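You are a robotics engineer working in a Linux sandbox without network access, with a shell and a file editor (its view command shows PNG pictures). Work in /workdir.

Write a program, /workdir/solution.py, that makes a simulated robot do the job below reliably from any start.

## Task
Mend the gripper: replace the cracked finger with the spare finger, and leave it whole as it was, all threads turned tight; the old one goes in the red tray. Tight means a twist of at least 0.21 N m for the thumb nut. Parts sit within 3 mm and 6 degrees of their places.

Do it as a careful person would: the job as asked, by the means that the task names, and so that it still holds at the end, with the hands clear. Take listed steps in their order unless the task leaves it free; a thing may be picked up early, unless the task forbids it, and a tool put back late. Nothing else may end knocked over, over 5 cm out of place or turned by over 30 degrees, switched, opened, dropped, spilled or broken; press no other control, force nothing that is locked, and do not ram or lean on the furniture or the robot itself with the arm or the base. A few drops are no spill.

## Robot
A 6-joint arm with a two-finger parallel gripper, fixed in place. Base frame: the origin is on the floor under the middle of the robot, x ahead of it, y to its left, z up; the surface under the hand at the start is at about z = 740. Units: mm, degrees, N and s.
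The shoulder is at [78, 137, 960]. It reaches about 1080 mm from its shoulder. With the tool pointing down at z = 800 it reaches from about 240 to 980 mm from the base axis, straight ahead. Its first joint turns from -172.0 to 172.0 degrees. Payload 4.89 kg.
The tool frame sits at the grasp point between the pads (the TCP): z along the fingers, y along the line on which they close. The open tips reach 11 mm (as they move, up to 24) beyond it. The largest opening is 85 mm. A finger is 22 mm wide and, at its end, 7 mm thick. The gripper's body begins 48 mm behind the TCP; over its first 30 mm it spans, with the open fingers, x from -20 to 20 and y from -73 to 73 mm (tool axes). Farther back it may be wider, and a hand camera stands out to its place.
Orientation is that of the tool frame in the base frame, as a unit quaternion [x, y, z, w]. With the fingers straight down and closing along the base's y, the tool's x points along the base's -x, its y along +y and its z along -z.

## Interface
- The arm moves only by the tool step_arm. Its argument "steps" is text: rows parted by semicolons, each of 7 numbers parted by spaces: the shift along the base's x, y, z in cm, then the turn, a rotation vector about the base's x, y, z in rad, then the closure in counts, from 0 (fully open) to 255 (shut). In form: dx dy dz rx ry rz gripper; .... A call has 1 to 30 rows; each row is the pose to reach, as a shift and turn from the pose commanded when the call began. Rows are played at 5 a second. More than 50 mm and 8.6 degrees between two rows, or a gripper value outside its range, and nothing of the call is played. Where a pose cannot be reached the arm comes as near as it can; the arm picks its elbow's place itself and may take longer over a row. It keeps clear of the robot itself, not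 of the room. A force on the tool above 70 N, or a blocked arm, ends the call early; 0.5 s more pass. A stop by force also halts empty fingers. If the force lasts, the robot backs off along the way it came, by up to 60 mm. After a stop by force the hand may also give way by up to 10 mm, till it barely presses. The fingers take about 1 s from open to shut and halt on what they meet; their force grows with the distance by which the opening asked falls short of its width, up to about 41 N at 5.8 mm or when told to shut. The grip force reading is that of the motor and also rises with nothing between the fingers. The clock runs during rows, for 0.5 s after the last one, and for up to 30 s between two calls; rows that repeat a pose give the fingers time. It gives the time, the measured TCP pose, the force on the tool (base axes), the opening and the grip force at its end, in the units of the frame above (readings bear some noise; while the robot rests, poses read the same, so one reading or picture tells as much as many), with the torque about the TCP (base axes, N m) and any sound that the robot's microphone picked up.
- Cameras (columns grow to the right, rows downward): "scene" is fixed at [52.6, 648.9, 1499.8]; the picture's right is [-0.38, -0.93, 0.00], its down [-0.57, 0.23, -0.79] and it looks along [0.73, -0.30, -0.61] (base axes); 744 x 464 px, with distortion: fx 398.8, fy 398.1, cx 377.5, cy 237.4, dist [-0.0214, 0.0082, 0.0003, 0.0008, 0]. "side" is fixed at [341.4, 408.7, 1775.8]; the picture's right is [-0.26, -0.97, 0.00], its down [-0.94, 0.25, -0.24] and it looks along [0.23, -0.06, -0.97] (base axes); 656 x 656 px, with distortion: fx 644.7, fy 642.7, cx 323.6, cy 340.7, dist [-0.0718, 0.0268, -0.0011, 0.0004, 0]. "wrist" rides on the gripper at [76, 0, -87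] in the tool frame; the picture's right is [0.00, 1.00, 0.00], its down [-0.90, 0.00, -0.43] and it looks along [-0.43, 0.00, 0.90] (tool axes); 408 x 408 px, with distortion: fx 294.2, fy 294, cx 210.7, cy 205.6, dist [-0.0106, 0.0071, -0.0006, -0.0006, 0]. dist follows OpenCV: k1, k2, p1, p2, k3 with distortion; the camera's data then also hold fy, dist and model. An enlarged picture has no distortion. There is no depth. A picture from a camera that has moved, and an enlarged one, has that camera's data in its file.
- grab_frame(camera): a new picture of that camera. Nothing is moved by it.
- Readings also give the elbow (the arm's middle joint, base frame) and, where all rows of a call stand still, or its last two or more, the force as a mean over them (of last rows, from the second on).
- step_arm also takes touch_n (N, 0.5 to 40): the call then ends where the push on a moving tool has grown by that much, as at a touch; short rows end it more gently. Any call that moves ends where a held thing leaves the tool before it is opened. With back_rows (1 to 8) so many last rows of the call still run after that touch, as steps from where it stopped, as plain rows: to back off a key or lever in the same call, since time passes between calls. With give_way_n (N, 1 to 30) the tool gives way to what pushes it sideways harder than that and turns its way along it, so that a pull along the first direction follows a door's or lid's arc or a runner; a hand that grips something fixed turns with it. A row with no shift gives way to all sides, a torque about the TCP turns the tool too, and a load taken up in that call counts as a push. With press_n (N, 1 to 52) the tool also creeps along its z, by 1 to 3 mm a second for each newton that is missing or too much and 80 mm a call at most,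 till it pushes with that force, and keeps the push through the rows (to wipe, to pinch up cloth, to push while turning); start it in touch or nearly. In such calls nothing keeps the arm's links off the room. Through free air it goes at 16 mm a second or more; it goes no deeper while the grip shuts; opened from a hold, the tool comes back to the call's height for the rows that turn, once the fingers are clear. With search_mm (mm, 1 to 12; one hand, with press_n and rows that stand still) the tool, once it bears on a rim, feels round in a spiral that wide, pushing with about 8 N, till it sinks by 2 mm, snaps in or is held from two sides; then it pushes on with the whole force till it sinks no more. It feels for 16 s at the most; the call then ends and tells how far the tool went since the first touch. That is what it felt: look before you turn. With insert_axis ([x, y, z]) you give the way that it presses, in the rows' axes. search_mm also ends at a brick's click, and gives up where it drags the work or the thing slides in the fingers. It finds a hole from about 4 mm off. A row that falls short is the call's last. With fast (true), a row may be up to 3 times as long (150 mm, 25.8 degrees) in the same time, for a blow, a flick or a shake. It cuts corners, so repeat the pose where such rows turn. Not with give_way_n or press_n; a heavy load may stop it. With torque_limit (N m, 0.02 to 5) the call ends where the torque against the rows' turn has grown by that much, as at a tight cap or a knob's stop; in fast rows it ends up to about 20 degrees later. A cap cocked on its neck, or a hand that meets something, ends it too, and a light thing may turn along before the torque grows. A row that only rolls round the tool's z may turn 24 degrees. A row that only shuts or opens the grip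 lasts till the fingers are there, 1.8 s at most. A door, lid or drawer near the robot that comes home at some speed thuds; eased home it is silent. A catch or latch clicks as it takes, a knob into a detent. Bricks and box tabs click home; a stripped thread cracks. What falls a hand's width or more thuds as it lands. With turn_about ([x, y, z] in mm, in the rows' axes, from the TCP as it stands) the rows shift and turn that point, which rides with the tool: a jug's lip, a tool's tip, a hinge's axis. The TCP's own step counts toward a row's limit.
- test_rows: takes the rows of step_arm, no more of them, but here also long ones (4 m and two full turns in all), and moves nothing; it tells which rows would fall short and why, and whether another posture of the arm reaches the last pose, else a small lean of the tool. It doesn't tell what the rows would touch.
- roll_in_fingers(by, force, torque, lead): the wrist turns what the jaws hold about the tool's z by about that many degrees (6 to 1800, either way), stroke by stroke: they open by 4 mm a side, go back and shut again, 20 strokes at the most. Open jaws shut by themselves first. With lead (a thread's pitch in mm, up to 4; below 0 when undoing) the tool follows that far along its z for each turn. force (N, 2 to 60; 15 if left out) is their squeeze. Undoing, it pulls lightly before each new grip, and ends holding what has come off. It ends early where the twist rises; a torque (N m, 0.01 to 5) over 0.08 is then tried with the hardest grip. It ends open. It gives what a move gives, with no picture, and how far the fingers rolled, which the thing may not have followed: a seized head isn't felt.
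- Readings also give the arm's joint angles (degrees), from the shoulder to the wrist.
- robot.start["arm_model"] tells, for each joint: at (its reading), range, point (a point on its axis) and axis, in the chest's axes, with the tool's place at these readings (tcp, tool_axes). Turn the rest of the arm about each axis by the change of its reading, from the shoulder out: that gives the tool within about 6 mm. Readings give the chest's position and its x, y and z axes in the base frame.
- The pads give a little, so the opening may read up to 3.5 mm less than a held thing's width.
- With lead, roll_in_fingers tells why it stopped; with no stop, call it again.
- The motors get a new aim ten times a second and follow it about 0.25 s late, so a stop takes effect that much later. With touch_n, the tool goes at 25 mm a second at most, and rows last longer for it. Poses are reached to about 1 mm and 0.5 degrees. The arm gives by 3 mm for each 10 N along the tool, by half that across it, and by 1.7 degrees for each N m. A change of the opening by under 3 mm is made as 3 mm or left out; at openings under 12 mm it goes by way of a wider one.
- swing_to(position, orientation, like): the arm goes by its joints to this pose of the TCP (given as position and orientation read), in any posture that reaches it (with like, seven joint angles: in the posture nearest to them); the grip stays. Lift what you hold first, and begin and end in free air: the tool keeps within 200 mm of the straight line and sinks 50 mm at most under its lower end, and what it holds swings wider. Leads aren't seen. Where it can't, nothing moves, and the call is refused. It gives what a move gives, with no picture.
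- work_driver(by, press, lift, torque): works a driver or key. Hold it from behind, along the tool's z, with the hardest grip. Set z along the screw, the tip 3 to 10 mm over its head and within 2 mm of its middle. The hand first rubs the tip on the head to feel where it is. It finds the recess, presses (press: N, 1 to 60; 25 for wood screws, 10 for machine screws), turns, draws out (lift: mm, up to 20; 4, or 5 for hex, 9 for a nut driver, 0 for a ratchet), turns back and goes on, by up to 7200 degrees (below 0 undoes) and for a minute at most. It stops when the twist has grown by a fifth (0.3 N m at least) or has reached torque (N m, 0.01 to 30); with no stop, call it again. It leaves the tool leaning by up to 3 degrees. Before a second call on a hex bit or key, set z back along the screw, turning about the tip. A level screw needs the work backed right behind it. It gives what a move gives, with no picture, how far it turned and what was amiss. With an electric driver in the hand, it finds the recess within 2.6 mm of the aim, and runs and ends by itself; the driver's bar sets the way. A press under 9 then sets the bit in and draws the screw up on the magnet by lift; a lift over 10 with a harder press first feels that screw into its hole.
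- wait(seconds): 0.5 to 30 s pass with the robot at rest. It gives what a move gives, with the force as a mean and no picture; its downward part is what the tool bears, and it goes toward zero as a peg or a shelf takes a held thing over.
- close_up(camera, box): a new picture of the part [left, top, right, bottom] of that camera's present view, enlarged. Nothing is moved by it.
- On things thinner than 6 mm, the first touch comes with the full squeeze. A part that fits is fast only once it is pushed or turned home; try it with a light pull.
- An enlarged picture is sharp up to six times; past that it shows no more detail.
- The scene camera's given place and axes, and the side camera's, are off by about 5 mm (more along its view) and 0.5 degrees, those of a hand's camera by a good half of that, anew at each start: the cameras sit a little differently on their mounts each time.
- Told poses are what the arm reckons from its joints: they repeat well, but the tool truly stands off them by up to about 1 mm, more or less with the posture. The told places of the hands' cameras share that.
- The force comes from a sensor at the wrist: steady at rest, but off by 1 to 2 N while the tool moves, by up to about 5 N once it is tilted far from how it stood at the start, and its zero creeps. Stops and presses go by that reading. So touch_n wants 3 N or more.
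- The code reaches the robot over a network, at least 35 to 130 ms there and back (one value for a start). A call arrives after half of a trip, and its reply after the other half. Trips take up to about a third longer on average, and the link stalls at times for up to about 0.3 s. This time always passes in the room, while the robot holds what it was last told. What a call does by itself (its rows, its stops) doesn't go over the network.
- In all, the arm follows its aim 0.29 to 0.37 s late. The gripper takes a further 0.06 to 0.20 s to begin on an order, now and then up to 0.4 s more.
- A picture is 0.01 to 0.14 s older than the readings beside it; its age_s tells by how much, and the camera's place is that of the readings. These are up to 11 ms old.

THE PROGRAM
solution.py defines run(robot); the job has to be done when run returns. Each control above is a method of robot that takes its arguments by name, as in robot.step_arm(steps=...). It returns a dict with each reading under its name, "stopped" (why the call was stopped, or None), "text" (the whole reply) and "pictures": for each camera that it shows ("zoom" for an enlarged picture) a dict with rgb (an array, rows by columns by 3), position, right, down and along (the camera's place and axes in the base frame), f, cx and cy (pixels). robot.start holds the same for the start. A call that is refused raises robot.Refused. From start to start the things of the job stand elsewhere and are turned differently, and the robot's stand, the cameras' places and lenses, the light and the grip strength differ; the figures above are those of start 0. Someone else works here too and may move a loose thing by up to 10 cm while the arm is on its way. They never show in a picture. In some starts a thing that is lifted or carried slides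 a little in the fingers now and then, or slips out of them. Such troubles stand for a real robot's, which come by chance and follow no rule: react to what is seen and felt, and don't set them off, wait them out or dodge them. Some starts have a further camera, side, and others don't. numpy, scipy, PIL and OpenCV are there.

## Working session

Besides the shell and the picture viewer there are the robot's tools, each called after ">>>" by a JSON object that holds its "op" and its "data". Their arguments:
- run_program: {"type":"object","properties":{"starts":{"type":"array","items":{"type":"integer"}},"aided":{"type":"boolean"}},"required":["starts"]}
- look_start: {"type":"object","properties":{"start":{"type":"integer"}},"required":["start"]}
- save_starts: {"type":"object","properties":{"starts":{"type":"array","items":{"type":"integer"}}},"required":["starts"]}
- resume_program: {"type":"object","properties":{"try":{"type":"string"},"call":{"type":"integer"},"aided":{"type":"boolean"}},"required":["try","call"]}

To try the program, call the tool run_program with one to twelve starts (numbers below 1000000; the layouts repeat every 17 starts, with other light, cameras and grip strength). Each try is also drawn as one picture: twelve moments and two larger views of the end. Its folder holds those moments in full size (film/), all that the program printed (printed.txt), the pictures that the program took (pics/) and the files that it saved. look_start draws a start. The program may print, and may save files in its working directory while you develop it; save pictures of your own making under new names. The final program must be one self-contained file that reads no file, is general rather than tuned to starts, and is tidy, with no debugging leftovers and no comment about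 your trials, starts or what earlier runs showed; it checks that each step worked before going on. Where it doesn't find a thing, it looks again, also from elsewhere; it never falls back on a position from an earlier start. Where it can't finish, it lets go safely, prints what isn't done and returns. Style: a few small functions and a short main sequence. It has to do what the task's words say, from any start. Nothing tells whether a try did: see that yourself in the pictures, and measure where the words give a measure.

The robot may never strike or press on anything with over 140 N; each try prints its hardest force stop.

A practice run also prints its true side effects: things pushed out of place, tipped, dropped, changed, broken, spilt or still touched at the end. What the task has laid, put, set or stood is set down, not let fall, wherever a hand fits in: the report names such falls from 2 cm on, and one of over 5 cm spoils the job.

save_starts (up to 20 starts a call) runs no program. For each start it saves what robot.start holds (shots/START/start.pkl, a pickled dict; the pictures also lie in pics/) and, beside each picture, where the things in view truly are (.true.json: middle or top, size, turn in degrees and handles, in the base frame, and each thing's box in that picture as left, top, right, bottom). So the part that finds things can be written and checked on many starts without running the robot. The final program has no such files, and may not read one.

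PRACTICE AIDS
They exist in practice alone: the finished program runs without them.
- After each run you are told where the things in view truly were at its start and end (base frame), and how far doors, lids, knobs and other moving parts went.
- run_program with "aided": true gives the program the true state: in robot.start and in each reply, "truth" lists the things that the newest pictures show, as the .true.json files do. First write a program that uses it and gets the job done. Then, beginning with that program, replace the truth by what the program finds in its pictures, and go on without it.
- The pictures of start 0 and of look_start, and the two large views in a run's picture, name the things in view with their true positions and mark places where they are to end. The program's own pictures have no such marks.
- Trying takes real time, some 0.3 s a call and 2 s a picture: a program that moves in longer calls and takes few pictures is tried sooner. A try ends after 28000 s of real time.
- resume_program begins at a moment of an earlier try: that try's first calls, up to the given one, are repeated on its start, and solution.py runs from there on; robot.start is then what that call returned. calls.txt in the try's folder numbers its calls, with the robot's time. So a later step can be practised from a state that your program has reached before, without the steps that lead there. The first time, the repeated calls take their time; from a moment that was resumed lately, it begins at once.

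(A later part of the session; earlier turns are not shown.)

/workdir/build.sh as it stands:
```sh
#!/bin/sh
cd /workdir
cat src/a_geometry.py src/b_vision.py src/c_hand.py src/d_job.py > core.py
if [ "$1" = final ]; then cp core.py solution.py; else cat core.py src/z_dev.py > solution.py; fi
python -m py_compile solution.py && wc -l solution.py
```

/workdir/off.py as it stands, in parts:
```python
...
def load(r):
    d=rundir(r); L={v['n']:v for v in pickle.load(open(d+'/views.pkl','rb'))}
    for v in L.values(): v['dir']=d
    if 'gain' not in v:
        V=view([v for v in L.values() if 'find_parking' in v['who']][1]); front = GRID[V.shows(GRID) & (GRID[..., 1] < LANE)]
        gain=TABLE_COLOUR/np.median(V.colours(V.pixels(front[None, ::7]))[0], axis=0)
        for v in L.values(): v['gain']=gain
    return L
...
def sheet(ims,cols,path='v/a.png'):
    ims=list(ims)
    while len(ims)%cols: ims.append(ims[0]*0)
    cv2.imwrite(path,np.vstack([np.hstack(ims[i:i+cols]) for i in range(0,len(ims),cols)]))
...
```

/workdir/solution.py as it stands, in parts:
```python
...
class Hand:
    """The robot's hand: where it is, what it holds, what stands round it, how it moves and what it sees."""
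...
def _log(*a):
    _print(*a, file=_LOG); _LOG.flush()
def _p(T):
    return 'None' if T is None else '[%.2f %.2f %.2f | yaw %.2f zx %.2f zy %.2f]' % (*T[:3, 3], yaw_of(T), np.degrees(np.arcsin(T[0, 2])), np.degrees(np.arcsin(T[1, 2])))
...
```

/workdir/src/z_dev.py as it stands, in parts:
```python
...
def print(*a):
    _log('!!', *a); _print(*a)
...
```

View /workdir/v/a.png

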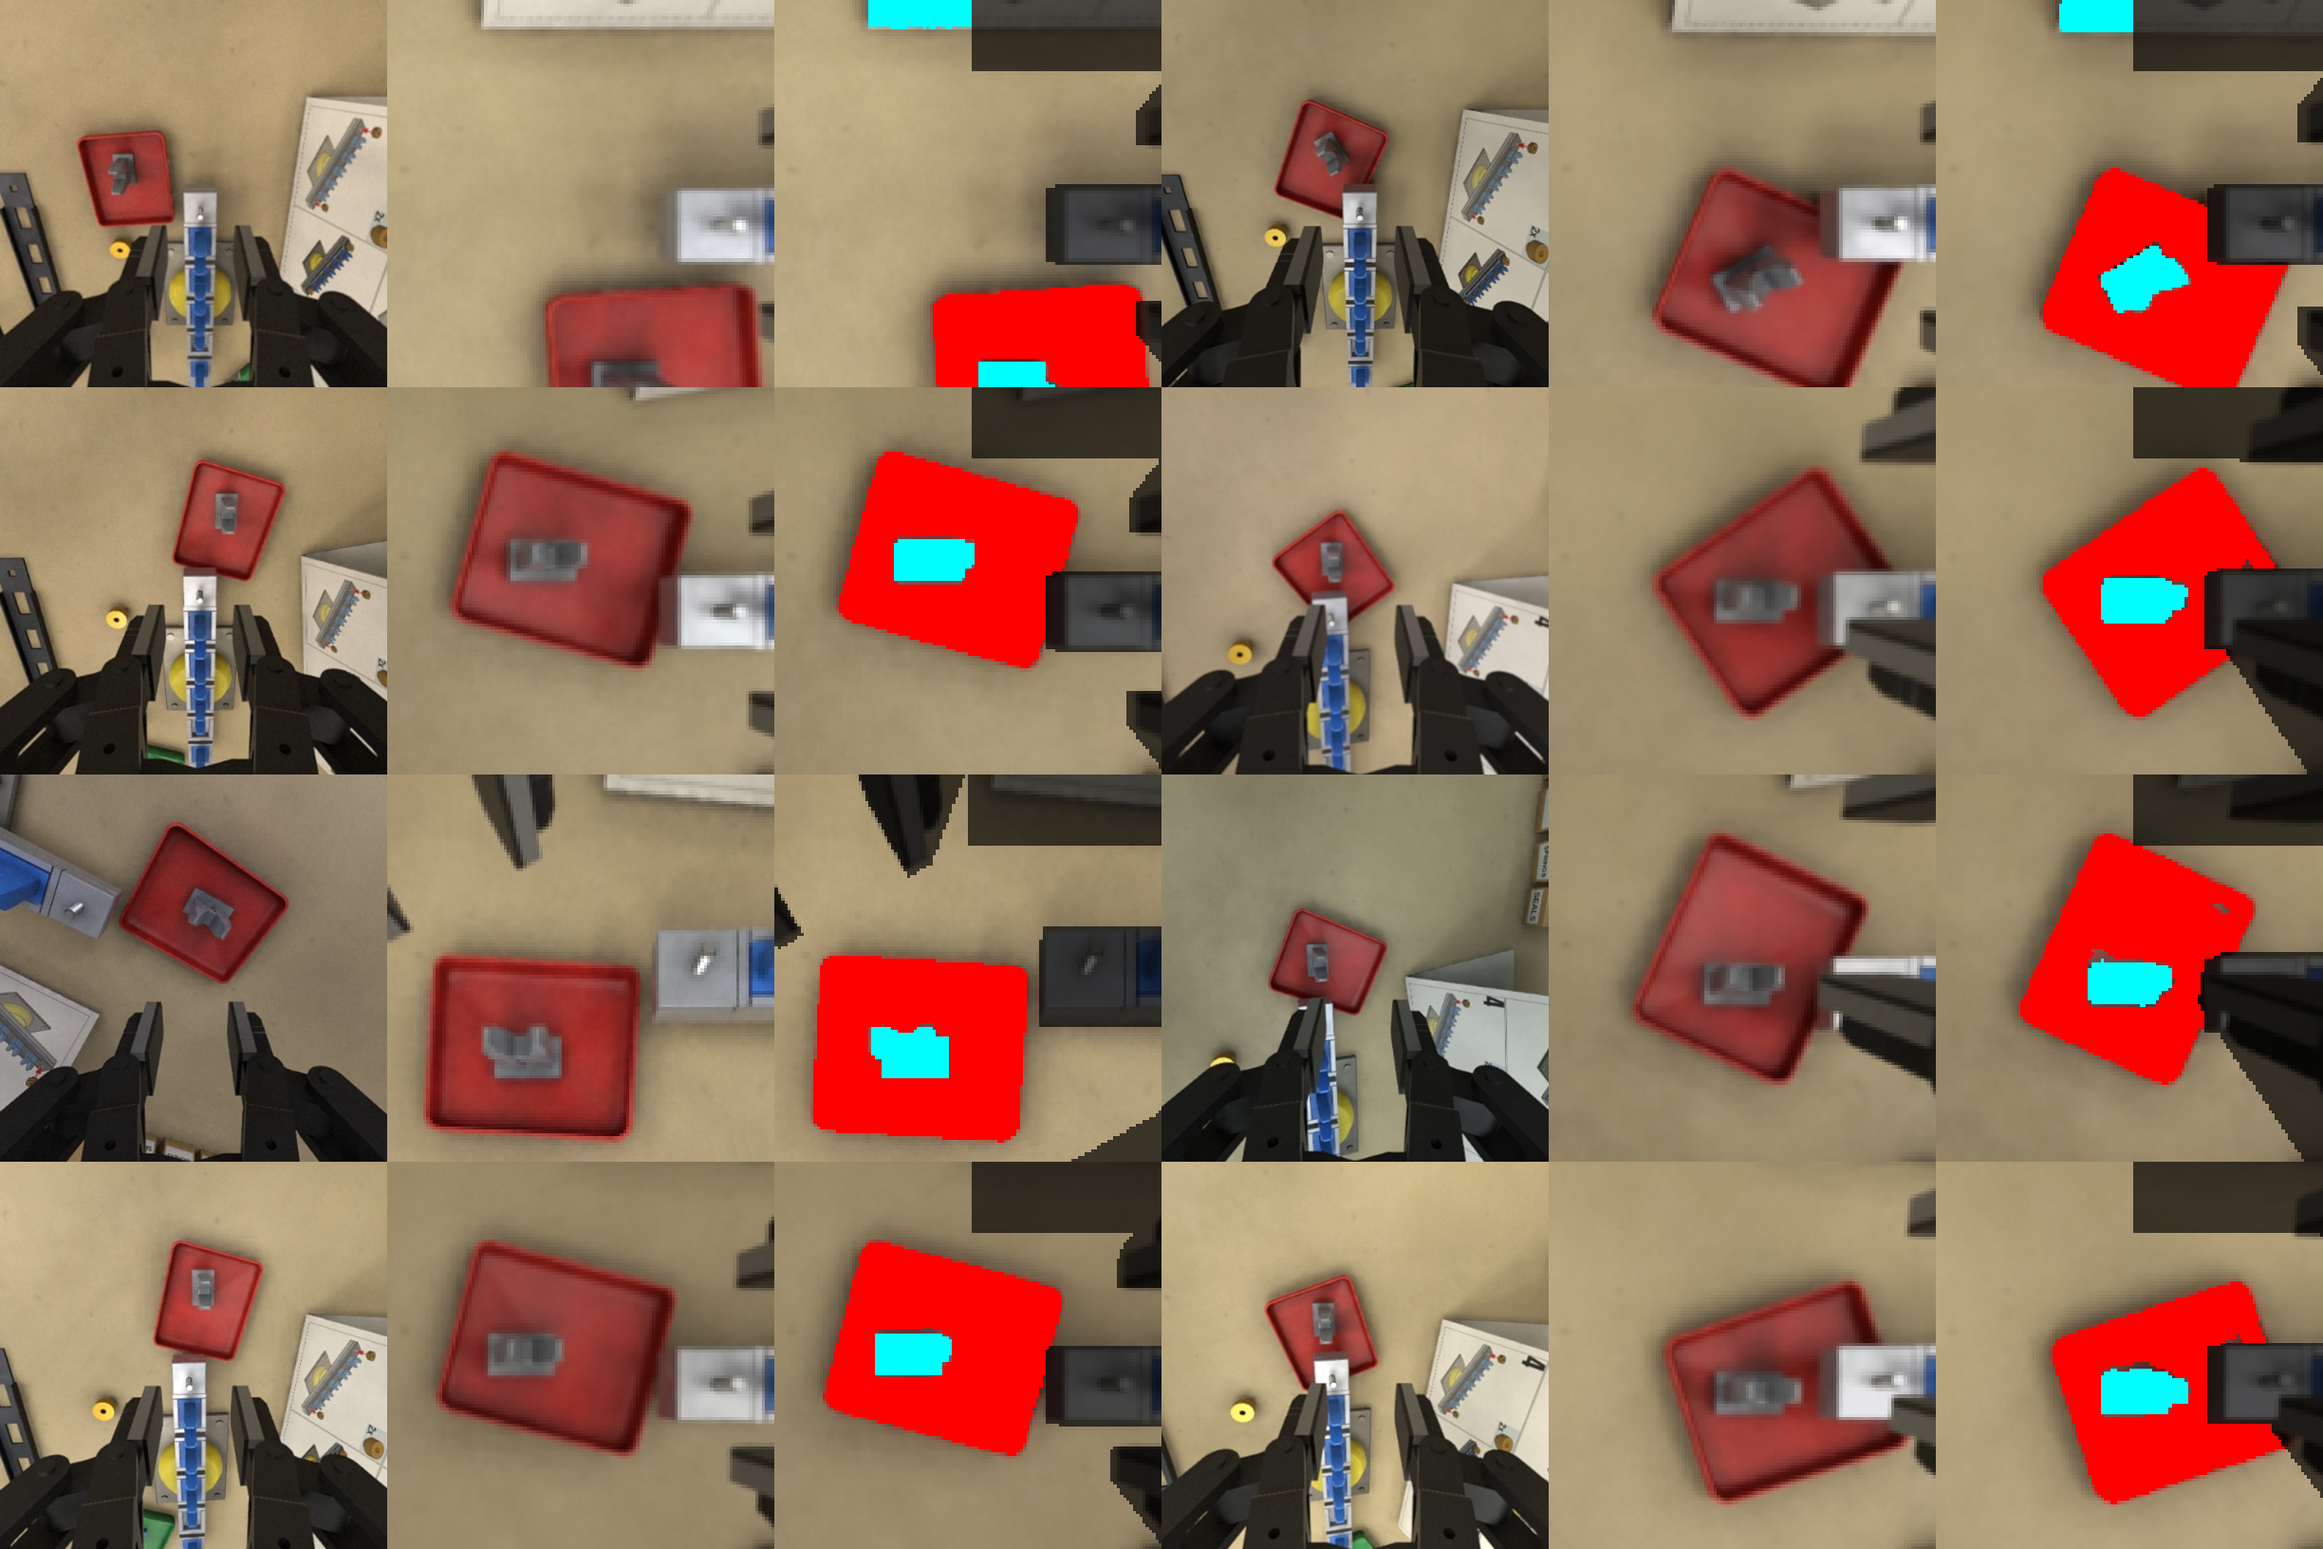

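```bash
cd /workdir && cat > x_drop.py <<'E'

# ---- development only: stage a drop in the first carry of each step
_move = Hand.move; _dropped = set(); _RNG = []; _SEED = 1; _WHICH = None
def _stack():
    f = _sys._getframe(1); names = []
    while f: names.append(f.f_code.co_name); f = f.f_back
    return names
def _drop_move(s, *stops, **k):
    names = _stack()
    if names[1] == 'carry':
        if not _RNG: _RNG.append(np.random.default_rng([_SEED, int(abs(s.origin[:2, 3]).sum() * 1000)]))
        step = [n for n in names if n in ('take_off', 'discard', 'put_on', 'screw_on')]
        key = (step and step[0], s.part)
        if step and key not in _dropped and 'turn_up' not in names and (_WHICH is None or s.part in _WHICH):
            _dropped.add(key); rng = _RNG[0]
            near = [i for i, p in enumerate(stops) if abs(p[1, 3]) < 45 and abs(p[0, 3]) < 215]
            n = rng.choice(near) if near and rng.random() < 0.5 else rng.integers(len(stops))
            _log('## DROP', s.part.name, _p(stops[n] @ s.held))
            opening = s.opening
            _move(s, *stops[:n + 1], s.reading['gripper_width'] + 8, *stops[n + 1:n + 3], **k)
            _move(s, opening)
            return False
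    return _move(s, *stops, **k)
Hand.move = _drop_move
def screw_on(hand, nut): pass
E
./build.sh && cat x_drop.py >> solution.py && python smoke.py "discard=lambda hand, part: hand.places.pop(CRACKED); _WHICH=[PLATE]" | cut -c1-600
```

```text
1079 solution.py
221
>> search ['spare finger', ''] real 2;>> take_off ['left thumb nut'] real 3;>> take_off ['right thumb nut'] real 4;>> take_off ['keeper plate'] real 4;>> take_off ['keeper plate'] real 5;>> search ['keeper plate', ''] real 5;>> put_on ['spare finger'] real 8;>> put_on ['keeper plate'] real 9;>> put_on ['keeper plate'] real 10;>> search ['keeper plate', ''] real 10;Setback: the keeper plate did not get to its place.
Setback: the keeper plate did not get to its place.
The gripper is mended.
calls 151 sim 0.0 real 13
```

>>> {"op": "run_program", "data": {"starts": [12,13,14,15,16,4,11,0,1,3], "aided": true}}

```text
start 12: the program ran to its end; ended at 378 s after 137 calls; force stops 0; side effects: none; picture: runs/017_start12/film.png
truly, at the start (base frame, mm): blue finger middle [740.0, 480.0, 820.0], turned -90.0 degrees; blue finger middle [740.0, 415.0, 820.0], turned -90.0 degrees; blue finger middle [740.0, 350.0, 820.0], turned -90.0 degrees; spare finger middle [675.0, 125.0, 772.0], turned -52.0 degrees; blue finger middle [740.0, 220.0, 820.0], turned -90.0 degrees; keeper plate middle [740.0, 350.0, 809.0], turned -90.0 degrees; thumb nut middle [740.0, 528.0, 815.0], turned -90.0 degrees; thumb nut middle [740.0, 172.0, 815.0], turned -90.0 degrees; cracked finger middle [740.0, 285.0, 820.0], turned -90.0 degrees; red tray top [663.0, 571.0, 744.0], turned 88.0 degrees; green tray middle [675.0, 125.0, 750.0], turned -52.0 degrees
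truly, at the end (base frame, mm): blue finger middle [740.0, 480.0, 820.0], turned -90.0 degrees; blue finger middle [740.0, 415.0, 820.0], turned -90.0 degrees; blue finger middle [740.0, 350.0, 820.0], turned -90.0 degrees; spare finger middle [675.0, 125.0, 772.0], turned -52.0 degrees; blue finger middle [740.0, 220.0, 820.0], turned -90.0 degrees; keeper plate middle [740.0, 350.0, 809.0], turned -90.0 degrees; thumb nut middle [740.0, 528.0, 822.0], turned -17.0 degrees; thumb nut middle [740.0, 172.0, 815.0], turned -90.0 degrees; cracked finger middle [740.0, 285.0, 820.0], turned -90.0 degrees; red tray top [663.0, 571.0, 744.0], turned 88.0 degrees; green tray middle [675.0, 125.0, 750.0], turned -52.0 degrees
Setback: the left thumb nut did not get to its place.
Stopped: the left thumb nut was not found. Not done: take off the left thumb nut, take off the right thumb nut, take off the keeper plate, discard the cracked finger, put on the spare finger, put on the keeper plate, screw on the left thumb nut, screw on the right thumb nut.
calls 137 sim 378.1 real 363

start 13: the program ran to its end; ended at 61 s after 44 calls; force stops 0; side effects: none; picture: runs/017_start13/film.png
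truly, at the start (base frame, mm): blue finger middle [380.0, -640.0, 820.0], turned 180.0 degrees; blue finger middle [315.0, -640.0, 820.0], turned 180.0 degrees; blue finger middle [250.0, -640.0, 820.0], turned 180.0 degrees; spare finger middle [48.0, -515.0, 772.0], turned -149.0 degrees; blue finger middle [120.0, -640.0, 820.0], turned 180.0 degrees; keeper plate middle [250.0, -640.0, 809.0], turned 180.0 degrees; thumb nut middle [428.0, -640.0, 815.0], turned -180.0 degrees; thumb nut middle [72.0, -640.0, 815.0], turned -180.0 degrees; cracked finger middle [185.0, -640.0, 820.0], turned 180.0 degrees; red tray top [464.0, -625.0, 744.0], turned 144.0 degrees
truly, at the end (base frame, mm): blue finger middle [380.0, -640.0, 820.0], turned 180.0 degrees; blue finger middle [315.0, -640.0, 820.0], turned 180.0 degrees; blue finger middle [250.0, -640.0, 820.0], turned 180.0 degrees; spare finger middle [48.0, -515.0, 772.0], turned -149.0 degrees; blue finger middle [120.0, -640.0, 820.0], turned 180.0 degrees; keeper plate middle [250.0, -640.0, 809.0], turned 180.0 degrees; thumb nut middle [428.0, -640.0, 815.0], turned -180.0 degrees; thumb nut middle [72.0, -640.0, 815.0], turned -180.0 degrees; cracked finger middle [185.0, -640.0, 820.0], turned 180.0 degrees; red tray top [464.0, -625.0, 744.0], turned 144.0 degrees
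Stopped: the gripper's rail was not found. Not done: take off the left thumb nut, take off the right thumb nut, take off the keeper plate, discard the cracked finger, put on the spare finger, put on the keeper plate, screw on the left thumb nut, screw on the right thumb nut.
calls 44 sim 61.3 real 70

start 14: the program ran to its end; ended at 824 s after 321 calls; force stops 0; side effects: none; picture: runs/017_start14/film.png
truly, at the start (base frame, mm): blue finger middle [640.0, 380.0, 820.0], turned -90.0 degrees; blue finger middle [640.0, 315.0, 820.0], turned -90.0 degrees; blue finger middle [640.0, 250.0, 820.0], turned -90.0 degrees; spare finger middle [696.0, -46.0, 772.0], turned -83.0 degrees; blue finger middle [640.0, 120.0, 820.0], turned -90.0 degrees; keeper plate middle [640.0, 250.0, 809.0], turned -90.0 degrees; thumb nut middle [640.0, 428.0, 815.0], turned -90.0 degrees; thumb nut middle [640.0, 72.0, 815.0], turned -90.0 degrees; cracked finger middle [640.0, 185.0, 820.0], turned -90.0 degrees; red tray top [682.0, 509.0, 744.0], turned -20.0 degrees
truly, at the end (base frame, mm): blue finger middle [640.0, 380.0, 820.0], turned -90.0 degrees; blue finger middle [640.0, 315.0, 820.0], turned -90.0 degrees; blue finger middle [640.0, 250.0, 820.0], turned -90.0 degrees; spare finger middle [640.0, 185.0, 820.0], turned -90.0 degrees; blue finger middle [640.0, 120.0, 820.0], turned -90.0 degrees; keeper plate middle [641.0, 250.0, 809.0], turned -90.0 degrees; thumb nut middle [521.0, 360.0, 749.0], turned -57.0 degrees; thumb nut middle [521.0, 140.0, 749.0], turned -41.0 degrees; cracked finger middle [666.0, 520.0, 772.0], turned -90.0 degrees; red tray top [682.0, 509.0, 744.0], turned -20.0 degrees; leaflet middle [928.0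, 227.0, 873.0], turned -101.0 degrees; red tray middle [682.0, 509.0, 750.0], turned -20.0 degrees; green tray middle [696.0, -46.0, 750.0], turned -83.0 degrees
Setback: the left thumb nut did not get to its place.
Setback: the right thumb nut did not get to its place.
Setback: the keeper plate did not get to its place.
Setback: the cracked finger did not get to its place.
Setback: the spare finger did not get to its place.
Setback: the keeper plate did not get to its place.
The gripper is mended.
calls 321 sim 824.2 real 762

start 15: the program ran to its end; ended at 603 s after 223 calls; force stops 0; side effects: none; picture: runs/017_start15/film.png
truly, at the start (base frame, mm): blue finger middle [640.0, 430.0, 820.0], turned -90.0 degrees; blue finger middle [640.0, 365.0, 820.0], turned -90.0 degrees; blue finger middle [640.0, 300.0, 820.0], turned -90.0 degrees; spare finger middle [525.0, 65.0, 772.0], turned -88.0 degrees; blue finger middle [640.0, 170.0, 820.0], turned -90.0 degrees; keeper plate middle [640.0, 300.0, 809.0], turned -90.0 degrees; thumb nut middle [640.0, 478.0, 815.0], turned -90.0 degrees; thumb nut middle [640.0, 122.0, 815.0], turned -90.0 degrees; cracked finger middle [640.0, 235.0, 820.0], turned -90.0 degrees
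truly, at the end (base frame, mm): blue finger middle [640.0, 430.0, 820.0], turned -91.0 degrees; blue finger middle [640.0, 365.0, 820.0], turned -90.0 degrees; blue finger middle [640.0, 300.0, 820.0], turned -90.0 degrees; spare finger middle [525.0, 65.0, 772.0], turned -88.0 degrees; blue finger middle [640.0, 170.0, 820.0], turned -90.0 degrees; keeper plate middle [522.0, 292.0, 757.0], turned -93.0 degrees; thumb nut middle [519.0, 409.0, 749.0], turned 125.0 degrees; thumb nut middle [519.0, 191.0, 749.0], turned -95.0 degrees; cracked finger middle [640.0, 235.0, 820.0], turned -90.0 degrees; green tray middle [525.0, 65.0, 750.0], turned -88.0 degrees
Setback: the left thumb nut did not get to its place.
Setback: the right thumb nut did not get to its place.
Setback: the keeper plate did not get to its place.
Setback: the keeper plate did not get to its place.
Stopped: the keeper plate was not found. Not done: take off the keeper plate, discard the cracked finger, put on the spare finger, put on the keeper plate, screw on the left thumb nut, screw on the right thumb nut.
calls 223 sim 602.9 real 574

start 16: the program ran to its end; ended at 645 s after 227 calls; force stops 0; side effects: none; picture: runs/017_start16/film.png
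truly, at the start (base frame, mm): blue finger middle [640.0, 430.0, 820.0], turned -90.0 degrees; blue finger middle [640.0, 365.0, 820.0], turned -90.0 degrees; blue finger middle [640.0, 300.0, 820.0], turned -90.0 degrees; spare finger middle [542.0, 35.0, 772.0], turned -116.0 degrees; blue finger middle [640.0, 170.0, 820.0], turned -90.0 degrees; keeper plate middle [640.0, 300.0, 809.0], turned -90.0 degrees; thumb nut middle [640.0, 478.0, 815.0], turned -90.0 degrees; thumb nut middle [640.0, 122.0, 815.0], turned -90.0 degrees; cracked finger middle [640.0, 235.0, 820.0], turned -90.0 degrees; red tray top [714.0, 520.0, 744.0], turned -96.0 degrees; green tray middle [542.0, 35.0, 750.0], turned -116.0 degrees
truly, at the end (base frame, mm): blue finger middle [640.0, 430.0, 820.0], turned -90.0 degrees; blue finger middle [640.0, 365.0, 820.0], turned -90.0 degrees; blue finger middle [640.0, 300.0, 820.0], turned -90.0 degrees; spare finger middle [542.0, 21.0, 772.0], turned -112.0 degrees; blue finger middle [640.0, 170.0, 820.0], turned -90.0 degrees; keeper plate middle [640.0, 300.0, 809.0], turned -90.0 degrees; thumb nut middle [520.0, 411.0, 749.0], turned 23.0 degrees; thumb nut middle [512.0, 35.0, 758.0], turned -58.0 degrees; cracked finger middle [640.0, 235.0, 820.0], turned -90.0 degrees; red tray top [714.0, 520.0, 744.0], turned -96.0 degrees; red tray middle [714.0, 520.0, 750.0], turned -96.0 degrees
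Setback: the left thumb nut did not get to its place.
Setback: the right thumb nut did not get to its place.
Stopped: the right thumb nut was not found. Not done: take off the right thumb nut, take off the keeper plate, discard the cracked finger, put on the spare finger, put on the keeper plate, screw on the left thumb nut, screw on the right thumb nut.
calls 227 sim 645.0 real 638

start 4: the program ran to its end; ended at 865 s after 341 calls; force stops 0; side effects: none; picture: runs/017_start4/film.png
truly, at the start (base frame, mm): blue finger middle [640.0, 480.0, 820.0], turned -90.0 degrees; blue finger middle [640.0, 415.0, 820.0], turned -90.0 degrees; blue finger middle [640.0, 350.0, 820.0], turned -90.0 degrees; spare finger middle [750.0, 72.0, 772.0], turned -123.0 degrees; blue finger middle [640.0, 220.0, 820.0], turned -90.0 degrees; keeper plate middle [640.0, 350.0, 809.0], turned -90.0 degrees; thumb nut middle [640.0, 528.0, 815.0], turned -90.0 degrees; thumb nut middle [640.0, 172.0, 815.0], turned -90.0 degrees; cracked finger middle [640.0, 285.0, 820.0], turned -90.0 degrees; red tray top [545.0, 543.0, 744.0], turned 94.0 degrees
truly, at the end (base frame, mm): blue finger middle [640.0, 480.0, 820.0], turned -90.0 degrees; blue finger middle [640.0, 415.0, 820.0], turned -90.0 degrees; blue finger middle [640.0, 350.0, 820.0], turned -90.0 degrees; spare finger middle [750.0, 72.0, 772.0], turned -123.0 degrees; blue finger middle [640.0, 220.0, 820.0], turned -90.0 degrees; keeper plate middle [640.0, 350.0, 809.0], turned -90.0 degrees; thumb nut middle [581.0, 500.0, 758.0], turned -116.0 degrees; thumb nut middle [640.0, 172.0, 815.0], turned -90.0 degrees; cracked finger middle [640.0, 285.0, 820.0], turned -90.0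 degrees; red tray top [545.0, 543.0, 744.0], turned 94.0 degrees; green tray middle [750.0, 72.0, 750.0], turned -123.0 degrees
Setback: the left thumb nut did not get to its place.
Setback: the left thumb nut could not be gripped.
Setback: the left thumb nut could not be gripped.
Setback: the left thumb nut could not be gripped.
Stopped: the left thumb nut was not found. Not done: take off the left thumb nut, take off the right thumb nut, take off the keeper plate, discard the cracked finger, put on the spare finger, put on the keeper plate, screw on the left thumb nut, screw on the right thumb nut.
calls 341 sim 864.8 real 883

start 11: the program ran to its end; ended at 490 s after 207 calls; force stops 0; side effects: none; picture: runs/017_start11/film.png
truly, at the start (base frame, mm): blue finger middle [640.0, 380.0, 820.0], turned -90.0 degrees; blue finger middle [640.0, 315.0, 820.0], turned -90.0 degrees; blue finger middle [640.0, 250.0, 820.0], turned -90.0 degrees; spare finger middle [770.0, -58.0, 772.0], turned -61.0 degrees; blue finger middle [640.0, 120.0, 820.0], turned -90.0 degrees; keeper plate middle [640.0, 250.0, 809.0], turned -90.0 degrees; thumb nut middle [640.0, 428.0, 815.0], turned -90.0 degrees; thumb nut middle [640.0, 72.0, 815.0], turned -90.0 degrees; cracked finger middle [640.0, 185.0, 820.0], turned -90.0 degrees; red tray top [602.0, 467.0, 744.0], turned 67.0 degrees; leaflet middle [858.0, 322.0, 873.0], turned -91.0 degrees; green tray middle [770.0, -58.0, 750.0], turned -61.0 degrees; red tray middle [602.0, 467.0, 750.0], turned 67.0 degrees
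truly, at the end (base frame, mm): blue finger middle [640.0, 380.0, 820.0], turned -90.0 degrees; blue finger middle [640.0, 315.0, 820.0], turned -90.0 degrees; blue finger middle [640.0, 250.0, 820.0], turned -90.0 degrees; spare finger middle [770.0, -58.0, 772.0], turned -61.0 degrees; blue finger middle [640.0, 120.0, 820.0], turned -90.0 degrees; keeper plate middle [640.0, 250.0, 809.0], turned -90.0 degrees; thumb nut middle [490.0, 247.0, 754.0], turned 0.0 degrees; thumb nut middle [640.0, 72.0, 815.0], turned -90.0 degrees; cracked finger middle [640.0, 185.0, 820.0], turned -90.0 degrees; red tray top [605.0, 467.0, 744.0], turned 64.0 degrees; red tray middle [605.0, 467.0, 750.0], turned 64.0 degrees; leaflet middle [858.0, 322.0, 873.0], turned -91.0 degrees
Setback: the left thumb nut did not get to its place.
Stopped: the left thumb nut does not stand up. Not done: take off the left thumb nut, take off the right thumb nut, take off the keeper plate, discard the cracked finger, put on the spare finger, put on the keeper plate, screw on the left thumb nut, screw on the right thumb nut.
calls 207 sim 489.7 real 443

start 0: the program ran to its end; ended at 754 s after 288 calls; force stops 0; side effects: none; picture: runs/017_start0/film.png
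truly, at the start (base frame, mm): blue finger middle [640.0, 480.0, 820.0], turned -90.0 degrees; blue finger middle [640.0, 415.0, 820.0], turned -90.0 degrees; blue finger middle [640.0, 350.0, 820.0], turned -90.0 degrees; spare finger middle [589.0, 42.0, 772.0], turned -125.0 degrees; blue finger middle [640.0, 220.0, 820.0], turned -90.0 degrees; keeper plate middle [640.0, 350.0, 809.0], turned -90.0 degrees; thumb nut middle [640.0, 528.0, 815.0], turned -90.0 degrees; thumb nut middle [640.0, 172.0, 815.0], turned -90.0 degrees; cracked finger middle [640.0, 285.0, 820.0], turned -90.0 degrees; red tray top [636.0, 627.0, 744.0], turned -152.0 degrees; green tray middle [589.0, 42.0, 750.0], turned -125.0 degrees
truly, at the end (base frame, mm): blue finger middle [640.0, 480.0, 820.0], turned -90.0 degrees; blue finger middle [640.0, 415.0, 820.0], turned -90.0 degrees; blue finger middle [640.0, 350.0, 820.0], turned -90.0 degrees; spare finger middle [640.0, 285.0, 820.0], turned -90.0 degrees; blue finger middle [640.0, 220.0, 820.0], turned -90.0 degrees; keeper plate middle [640.0, 350.0, 809.0], turned -90.0 degrees; thumb nut middle [507.0, 461.0, 749.0], turned -167.0 degrees; thumb nut middle [488.0, 246.0, 749.0], turned 75.0 degrees; cracked finger middle [618.0, 626.0, 772.0], turned -90.0 degrees; red tray top [636.0, 627.0, 744.0], turned -152.0 degrees; leaflet middle [831.0, 328.0, 873.0], turned -90.0 degrees; red tray middle [636.0, 627.0, 750.0], turned -152.0 degrees; green tray middle [589.0, 42.0, 750.0], turned -125.0 degrees
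Setback: the left thumb nut did not get to its place.
Setback: the right thumb nut did not get to its place.
Setback: the keeper plate did not get to its place.
Setback: the cracked finger did not get to its place.
Setback: the spare finger did not get to its place.
Setback: the keeper plate did not get to its place.
The gripper is mended.
calls 288 sim 753.8 real 694

start 1: the program ran to its end; ended at 941 s after 362 calls; force stops 0; side effects: scrap tray was pushed out of place; picture: runs/017_start1/film.png
truly, at the start (base frame, mm): blue finger middle [740.0, 80.0, 820.0], turned -90.0 degrees; blue finger middle [740.0, 15.0, 820.0], turned -90.0 degrees; blue finger middle [740.0, -50.0, 820.0], turned -90.0 degrees; spare finger middle [781.0, -385.0, 772.0], turned -78.0 degrees; blue finger middle [740.0, -180.0, 820.0], turned -90.0 degrees; keeper plate middle [740.0, -50.0, 809.0], turned -90.0 degrees; thumb nut middle [740.0, 128.0, 815.0], turned -90.0 degrees; thumb nut middle [740.0, -228.0, 815.0], turned -90.0 degrees; cracked finger middle [740.0, -115.0, 820.0], turned -90.0 degrees; red tray top [716.0, 159.0, 744.0], turned 146.0 degrees; red tray middle [716.0, 159.0, 750.0], turned 146.0 degrees
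truly, at the end (base frame, mm): blue finger middle [740.0, 80.0, 820.0], turned -90.0 degrees; blue finger middle [740.0, 15.0, 820.0], turned -90.0 degrees; blue finger middle [740.0, -50.0, 820.0], turned -90.0 degrees; spare finger middle [781.0, -385.0, 772.0], turned -78.0 degrees; blue finger middle [652.0, -170.0, 768.0], turned -92.0 degrees; keeper plate middle [655.0, -41.0, 774.0], turned -92.0 degrees; thumb nut middle [616.0, -160.0, 749.0], turned 95.0 degrees; thumb nut middle [443.0, -221.0, 752.0], turned -173.0 degrees; cracked finger middle [654.0, -107.0, 768.0], turned -92.0 degrees; red tray top [624.0, -10.0, 749.0], turned 146.0 degrees; red tray middle [624.0, -10.0, 755.0], turned 146.0 degrees; leaflet middle [930.0, -60.0, 873.0], turned -87.0 degrees; green tray middle [781.0, -385.0, 750.0], turned -78.0 degrees
Setback: the left thumb nut did not get to its place.
Setback: the right thumb nut did not get to its place.
Setback: the right thumb nut could not be gripped.
Setback: the keeper plate did not get to its place.
Stopped: the keeper plate was not found. Not done: take off the keeper plate, discard the cracked finger, put on the spare finger, put on the keeper plate, screw on the left thumb nut, screw on the right thumb nut.
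calls 362 sim 941.0 real 934

start 3: the program ran to its end; ended at 415 s after 157 calls; force stops 0; side effects: none; picture: runs/017_start3/film.png
truly, at the start (base frame, mm): blue finger middle [640.0, 580.0, 820.0], turned -90.0 degrees; blue finger middle [640.0, 515.0, 820.0], turned -90.0 degrees; blue finger middle [640.0, 450.0, 820.0], turned -90.0 degrees; spare finger middle [569.0, 235.0, 772.0], turned -98.0 degrees; blue finger middle [640.0, 320.0, 820.0], turned -90.0 degrees; keeper plate middle [640.0, 450.0, 809.0], turned -90.0 degrees; thumb nut middle [640.0, 628.0, 815.0], turned -90.0 degrees; thumb nut middle [640.0, 272.0, 815.0], turned -90.0 degrees; cracked finger middle [640.0, 385.0, 820.0], turned -90.0 degrees; red tray top [610.0, 722.0, 744.0], turned 87.0 degrees; green tray middle [569.0, 235.0, 750.0], turned -98.0 degrees
truly, at the end (base frame, mm): blue finger middle [640.0, 580.0, 820.0], turned -90.0 degrees; blue finger middle [640.0, 515.0, 820.0], turned -90.0 degrees; blue finger middle [640.0, 450.0, 820.0], turned -90.0 degrees; spare finger middle [569.0, 235.0, 772.0], turned -98.0 degrees; blue finger middle [640.0, 320.0, 820.0], turned -90.0 degrees; keeper plate middle [640.0, 450.0, 809.0], turned -90.0 degrees; thumb nut middle [571.0, 689.0, 758.0], turned -87.0 degrees; thumb nut middle [640.0, 272.0, 815.0], turned -90.0 degrees; cracked finger middle [640.0, 385.0, 820.0], turned -90.0 degrees; red tray top [609.0, 729.0, 744.0], turned 86.0 degrees; green tray middle [569.0, 235.0, 750.0], turned -98.0 degrees
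Setback: the left thumb nut did not get to its place.
Setback: the left thumb nut could not be gripped.
Stopped: the left thumb nut was not found. Not done: take off the left thumb nut, take off the right thumb nut, take off the keeper plate, discard the cracked finger, put on the spare finger, put on the keeper plate, screw on the left thumb nut, screw on the right thumb nut.
calls 157 sim 414.9 real 418
```

```bash
cd /workdir && head -50 runs/017_start13/log.txt | cut -c1-200 | grep -v grab_frame | head -24; python - <<'E'
from off import *
import glob
fs=sorted(glob.glob('runs/017_start13/x_*.png'))
ims=[cv2.resize(cv2.imread(f),(408,408)) for f in fs[:12]]
for im,f in zip(ims,fs): cv2.putText(im,f[-7:-4],(5,18),0,0.6,(0,255,255),2)
sheet(ims,6)
E
```

```text
>> find_rail [] real 0
1 t2 find_rail/swing/move r25  [-247.20 -731.30 391.00 | yaw -4.81 zx -0.00 zy 0.00] F[0.1, 0.4, 0.9] M[-0.06, 0.01, 0.0] w85.3 g0  ["out of reach, approached as far as the arm can: row 2 (row 2: the 
3 t3 find_rail/swing/move r24  [-247.40 -731.30 390.90 | yaw -4.81 zx -0.00 zy 0.00] F[0.1, 0.5, 0.8] M[-0.07, 0.01, 0.01] w85.3 g0  ["out of reach, approached as far as the arm can: row 2 (row 2: the
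6 t5 find_rail/swing/move r24  [-246.80 -758.20 390.50 | yaw -7.80 zx 0.25 zy 0.33] F[0.5, 0.3, 0.2] M[-0.04, 0.07, 0.0] w85.3 g0  ['out of reach, approached as far as the arm can: row 2 (row 2: joint
8 t7 find_rail/swing/move r30  [-215.60 -739.50 390.20 | yaw -1.15 zx 0.00 zy 0.11] F[-0.4, -0.5, 0.5] M[0.07, -0.07, -0.01] w85.3 g0  ["out of reach, approached as far as the arm can: row 3 (row 3: t
9 t8 find_rail/swing/move r7  [-215.70 -739.50 390.20 | yaw -1.15 zx 0.00 zy 0.11] F[-0.3, -0.5, 0.5] M[0.07, -0.06, 0.0] w85.3 g0  ["out of reach, approached as far as the arm can: row 1 (row 1: the 
12 t10 find_rail/swing/move r30  [-174.10 -785.20 389.40 | yaw -5.85 zx 0.25 zy 0.33] F[0.5, -0.3, 0.6] M[0.04, 0.07, 0.0] w85.3 g0  ['out of reach, approached as far as the arm can: row 4 (row 4: joi
13 t11 find_rail/swing/move r7  [-176.20 -786.10 388.70 | yaw -6.42 zx 0.26 zy 0.56] F[0.6, 0.1, 0.6] M[-0.01, 0.08, 0.01] w85.3 g0  ['out of reach, approached as far as the arm can: row 1 (row 1: joi
15 t13 find_rail/swing/move r11  [-130.90 -739.40 388.90 | yaw 6.88 zx 0.19 zy 0.70] F[-0.5, -0.3, 0.0] M[0.03, -0.08, 0.0] w85.3 g0  ["out of reach, approached as far as the arm can: row 4 (row 4: th
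18 t15 find_rail/swing/move r11  [-162.00 -792.50 388.00 | yaw -1.15 zx 0.47 zy 1.14] F[0.4, 0.0, 0.6] M[0.0, 0.07, -0.01] w85.3 g0  ['out of reach, approached as far as the arm can: row 3 (row 3: joi
20 t22 find_rail/swing/move r30  [223.30 -110.10 387.80 | yaw 97.54 zx -0.74 zy 0.19] F[0.4, -0.1, 0.7] M[0.01, 0.05, 0.01] w85.3 g0  ['out of reach, approached as far as the arm can: row 29 (row 29: 
21 t23 find_rail/swing/move r21  [222.60 -106.10 387.80 | yaw 97.54 zx -0.74 zy 0.19] F[0.0, -0.6, 0.0] M[0.1, 0.0, -0.01] w85.3 g0  ['out of reach, approached as far as the arm can: row 1 (row 1: joi
24 t28 find_rail/swing/move r30  [731.50 -471.30 386.90 | yaw 36.83 zx -0.18 zy 0.54] F[0.0, 0.3, 0.8] M[-0.03, 0.02, 0.01] w85.3 g0  ['out of reach, approached as far as the arm can: row 21 (row 21: 
25 t30 find_rail/swing/move r21  [727.90 -480.00 386.40 | yaw 35.64 zx -0.57 zy 0.66] F[0.5, 0.1, 0.4] M[-0.02, 0.07, -0.01] w85.3 g0  ['out of reach, approached as far as the arm can: row 1 (row 1: j
27 t32 find_rail/swing/move r7  [575.50 -438.00 385.90 | yaw 45.64 zx -0.42 zy 0.69] F[0.3, -0.5, -0.3] M[0.07, 0.04, -0.01] w85.3 g0  
30 t35 find_rail/swing/move r7  [728.30 -479.80 386.20 | yaw 35.75 zx -0.43 zy 0.95] F[0.0, -0.1, 0.5] M[0.01, 0.0, 0.01] w85.3 g0  
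32 t41 find_rail/swing/move r30  [31.20 -218.40 386.90 | yaw -21.21 zx 0.53 zy 0.95] F[0.1, -0.8, 0.3] M[0.12, 0.02, -0.02] w85.3 g0  ["out of reach, approached as far as the arm can: row 26 (row 26: 
33 t42 find_rail/swing/move r26  [31.10 -218.40 387.00 | yaw -21.21 zx 0.62 zy 0.82] F[0.3, -0.7, 0.2] M[0.11, 0.03, -0.01] w85.3 g0  ["out of reach, approached as far as the arm can: row 1 (row 1: th
36 t44 find_rail/swing/move r30  [30.40 -218.50 387.00 | yaw -21.21 zx 0.62 zy 0.82] F[0.4, -0.4, 0.4] M[0.06, 0.05, 0.0] w85.3 g0  ["out of reach, approached as far as the arm can: row 2 (row 2: the 
37 t49 find_rail/swing/move r26  [724.60 -488.20 386.20 | yaw 36.47 zx -0.65 zy 0.87] F[0.1, 0.1, 0.3] M[0.0, 0.01, 0.0] w85.3 g0  ['out of reach, approached as far as the arm can: row 25 (row 25: joi
39 t54 find_rail/swing/move r20  [194.70 -379.70 385.30 | yaw 6.65 zx -0.18 zy 1.14] F[0.2, -0.4, 0.3] M[0.06, 0.04, 0.0] w85.3 g0  
42 t60 find_rail/swing/move r20  [724.30 -488.10 385.60 | yaw 36.73 zx -0.76 zy 0.83] F[-0.4, -0.2, 0.6] M[0.02, -0.05, 0.0] w85.3 g0  
!! Stopped: the gripper's rail was not found. Not done: take off the left thumb nut, take off the right thumb nut, take off the keeper plate, discard the cracked finger, put on the spare finger, put o
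44 t61 run/run/move r1  [724.30 -488.00 385.60 | yaw 36.73 zx -0.72 zy 0.73] F[-0.1, -0.3, 0.6] M[0.04, -0.02, 0.0] w85.3 g0  
```

```bash
cd /workdir && sed -n 2p runs/017_start13/log.txt | cut -c100-700; grep '^6 t' runs/017_start13/log.txt | cut -c100-700; python - <<'E'
from off import *
import glob
for n in list(range(17))+[30,1005,1008,5000,5008,900001]:
    s=pickle.load(open('shots/%d/start.pkl'%n,'rb'))
    print(n,n%17,s['position'],s['joint angles'],s['chest position'],np.round(s['arm_model']['point'][0]) if n else s['arm_model'])
E
```

```text
9] M[-0.06, 0.01, 0.0] w85.3 g0  ["out of reach, approached as far as the arm can: row 2 (row 2: the arm would meet the robot's body; short by 6.0 mm and 3.0 degrees)"]
] M[-0.04, 0.07, 0.0] w85.3 g0  ['out of reach, approached as far as the arm can: row 2 (row 2: joint 3 at its end (1 is at the shoulder); short by 7.0 mm and 1.0 degrees)']
0 0 [571.7, 69.6, 1116.8] [-7.3, 1.1, 0.0, 92.7, 93.7, 90.0, -7.4] [-0.2, 0.0, 959.9] {'at': [-7.28, 1.08, 0.0, 92.72, 93.7, 90.03, -7.38], 'range': [[-170.0, 170.0], [-95.0, 112.0], [0.0, 0.0], [2.0, 164.0], [-66.0, 273.0], [-170.0, 170.0], [-175.0, 175.0]], 'point': [[60.0, 0.0, 0.0], [77.5, 136.9, 0.0], [77.5, 136.9, 0.0], [68.8, 5.9, 424.9], [456.8, -43.6, 399.0], [472.9, 82.4, 399.0], [571.9, 69.7, 298.8]], 'axis': [[0.0, 0.0, 1.0], [0.1267, 0.9919, 0.0], [0.0, 0.0, 0.0], [0.1267, 0.9919, 0.0], [-0.1267, -0.9919, 0.0], [-0.9919, 0.1267, 0.0017], [-0.0017, -0.0003, -1.0]], 'slides': [False, False, False, False, False, False, False], 'tcp': [571.7, 69.6, 156.8], 'tool_axes': [[-1.0, -0.0018, 0.0017], [-0.0018, 1.0, -0.0003], [-0.0017, -0.0003, -1.0]]}
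1 1 [525.4, 194.7, 1069.0] [7.3, 0.2, 0.0, 100.7, 100.9, 90.0, 7.3] [0.1, -0.1, 960.2] [60.  0.  0.]
2 2 [547.1, 99.5, 1122.2] [-4.1, -1.7, 0.0, 94.7, 93.0, 90.0, -4.1] [-0.2, -0.1, 960.0] [60.  0.  0.]
3 3 [405.8, 344.3, 1081.2] [28.9, -2.4, 0.0, 101.5, 99.0, 90.0, 28.9] [0.1, -0.0, 960.1] [60.  0.  0.]
4 4 [116.0, 460.4, 1064.4] [66.3, -5.5, 0.0, 106.7, 101.3, 90.0, 66.3] [-0.0, 0.0, 960.1] [60.  0.  0.]
5 5 [557.1, -60.6, 1117.0] [-22.5, -1.2, 0.0, 94.9, 93.8, 90.0, -22.4] [0.1, 0.2, 960.0] [60.  0.  0.]
6 6 [154.8, 409.9, 1033.5] [58.4, -10.8, 0.0, 115.9, 105.1, 90.1, 58.4] [0.1, -0.2, 960.0] [60.  0.  0.]
7 7 [465.2, 382.2, 1051.7] [29.4, 7.9, 0.0, 95.0, 102.9, 89.9, 29.4] [-0.0, -0.0, 960.0] [60.  0.  0.]
8 8 [512.2, 64.3, 1094.1] [-9.0, -7.1, 0.0, 103.8, 96.7, 90.0, -9.0] [-0.2, 0.0, 960.0] [60.  0.  0.]
9 9 [560.0, -23.3, 1039.0] [-18.2, 0.5, 0.0, 104.9, 105.5, 90.0, -18.2] [-0.1, 0.0, 960.1] [60.  0.  0.]
10 10 [543.3, 138.4, 1057.7] [0.5, 0.3, 0.0, 102.3, 102.6, 90.0, 0.4] [-0.0, -0.1, 960.0] [60.  0.  0.]
11 11 [624.2, 128.5, 1031.2] [-0.5, 11.6, 0.0, 93.6, 105.1, 90.1, -0.5] [-0.1, 0.0, 960.0] [60.  0.  0.]
12 12 [555.3, -76.5, 1095.8] [-24.3, -0.8, 0.0, 97.7, 96.9, 90.0, -24.3] [0.1, 0.1, 959.9] [60.  0.  0.]
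13 13 [-256.5, -732.3, 1133.1] [-123.0, 48.3, 0.0, 21.9, 70.3, 90.0, -123.0] [-0.1, 0.1, 960.2] [60.  0.  0.]
14 14 [268.3, 468.9, 1028.4] [50.9, 2.7, 0.0, 104.2, 107.0, 90.0, 51.0] [-0.1, 0.0, 960.0] [60.  0.  0.]
15 15 [310.3, 346.0, 1079.0] [35.9, -11.2, 0.0, 109.4, 98.3, 90.1, 35.8] [0.0, -0.2, 960.0] [60.  0.  0.]
16 16 [417.2, 253.4, 1078.3] [17.5, -9.6, 0.0, 108.2, 98.7, 90.0, 17.5] [-0.2, 0.0, 960.0] [60.  0.  0.]
30 13 [289.1, -419.1, 1076.2] [-77.6, -3.8, 0.0, 103.4, 99.6, 90.0, -77.7] [0.1, 0.0, 959.9] [60.  0.  0.]
1005 2 [442.0, -87.3, 1073.2] [-32.9, -16.4, 0.0, 114.1, 97.7, 90.0, -32.8] [-0.1, 0.1, 959.9] [60.  0.  0.]
1008 5 [548.7, 195.1, 1051.0] [7.0, 3.7, 0.0, 99.8, 103.5, 90.0, 7.0] [-0.1, -0.1, 960.0] [60.  0.  0.]
5000 2 [586.9, -167.0, 1079.9] [-31.6, 6.6, 0.0, 92.2, 98.7, 90.0, -31.6] [-0.0, 0.0, 959.8] [60.  0.  0.]
5008 10 [520.3, 207.5, 1031.7] [8.8, 1.5, 0.0, 105.0, 106.4, 89.9, 8.8] [-0.1, 0.0, 960.1] [60.  0.  0.]
900001 4 [407.0, 372.3, 1051.3] [31.8, 1.3, 0.0, 102.2, 103.5, 90.0, 31.8] [0.1, -0.1, 959.9] [60.  0.  0.]
```

```bash
cd /workdir && ls shots/13/pics shots/30/pics; python - <<'E'
from off import *
ims=[]
for n in (13,30):
    s=pickle.load(open('shots/%d/start.pkl'%n,'rb')); print(s['elbow'],s['orientation'],{k:np.round(p['position']) for k,p in s['pictures'].items()})
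    for k,p in s['pictures'].items():
        im=p['rgb'][:,:,::-1]; ims.append(cv2.resize(im,(int(im.shape[1]*464/im.shape[0]),464)))
cv2.imwrite('v/a.png',np.hstack(ims))
E
python - <<'E'
import pickle
C=pickle.load(open('/workdir/runs/017_start13/calls.pkl','rb'))
for k in (1,3,6,8,12,15,18,20,24,32): r=C[k][1]; print(k,r['joint angles'],r['elbow'],[l[:200] for l in r['text'].split('\n') if 'reach' in l][0][50:])
E
```

```text
shots/13/pics:
000_scene.json
000_scene.png
000_scene.true.json
000_side.json
000_side.png
000_side.true.json
000_wrist.json
000_wrist.png
000_wrist.true.json

shots/30/pics:
000_scene.json
000_scene.png
000_scene.true.json
000_side.json
000_side.png
000_side.true.json
000_wrist.json
000_wrist.png
000_wrist.true.json
[-107.1, -269.9, 1243.0] [0.0, 1.0, 0.0, 0.0] {'scene': array([ 398., -500., 1499.]), 'wrist': array([-333., -732., 1220.]), 'side': array([ 189., -417., 1823.])}
[61.1, 29.1, 1383.9] [0.0, 1.0, 0.0, 0.0] {'scene': array([  52., -650., 1499.]), 'wrist': array([ 213., -418., 1163.]), 'side': array([ 328., -359., 1698.])}
1 [-122.5, 46.7, 0.0, 25.3, 72.0, 90.0, -117.7] [-100.1, -265.0, 1251.9] w 2 (row 2: the arm would meet the robot's body; short by 6.0 mm and 3.0 degrees)
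3 [-122.5, 46.7, 0.0, 25.3, 72.0, 90.0, -117.7] [-99.9, -264.3, 1251.9] w 2 (row 2: the arm would meet the robot's body; short by 32.0 mm and 6.0 degrees)
6 [-121.4, 58.5, 0.0, 2.5, 61.4, 90.0, -113.6] [-123.1, -312.9, 1182.0] w 2 (row 2: joint 3 at its end (1 is at the shoulder); short by 7.0 mm and 1.0 degrees)
8 [-120.2, 45.3, 0.0, 28.0, 73.4, 90.0, -119.1] [-85.9, -264.1, 1259.1] w 3 (row 3: the arm would meet the robot's body; short by 36.0 mm and 7.0 degrees)
12 [-116.0, 59.0, 0.0, 1.8, 61.2, 90.1, -110.1] [-92.9, -331.0, 1179.1] w 4 (row 4: joint 3 at its end (1 is at the shoulder); short by 30.0 mm and 2.0 degrees)
15 [-114.6, 38.4, 0.0, 40.3, 79.5, 89.9, -121.5] [-44.0, -242.9, 1293.0] w 4 (row 4: the arm would meet the robot's body; short by 28.0 mm and 6.0 degrees)
18 [-115.0, 57.8, 0.0, 4.7, 63.6, 89.9, -114.0] [-86.0, -329.1, 1187.1] w 3 (row 3: joint 3 at its end (1 is at the shoulder); short by 10.0 mm and 1.0 degrees)
20 [-77.9, -50.3, 0.0, 119.7, 69.9, 89.3, -175.5] [-2.2, 320.9, 1231.9] w 29 (row 29: joint 6 at its end (1 is at the shoulder); short by 36.0 mm and 4.0 degrees)
24 [-44.4, 59.0, 0.0, 2.1, 61.6, 90.2, -81.2] [324.7, -250.0, 1179.0] w 21 (row 21: joint 3 at its end (1 is at the shoulder); short by 32.0 mm and 3.0 degrees)
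32 [-135.4, -46.1, 0.0, 119.5, 74.4, 89.7, -114.2] [282.9, 210.0, 1254.9] w 26 (row 26: the arm would meet the robot's body; short by 8.0 mm and 1.0 degrees)
```

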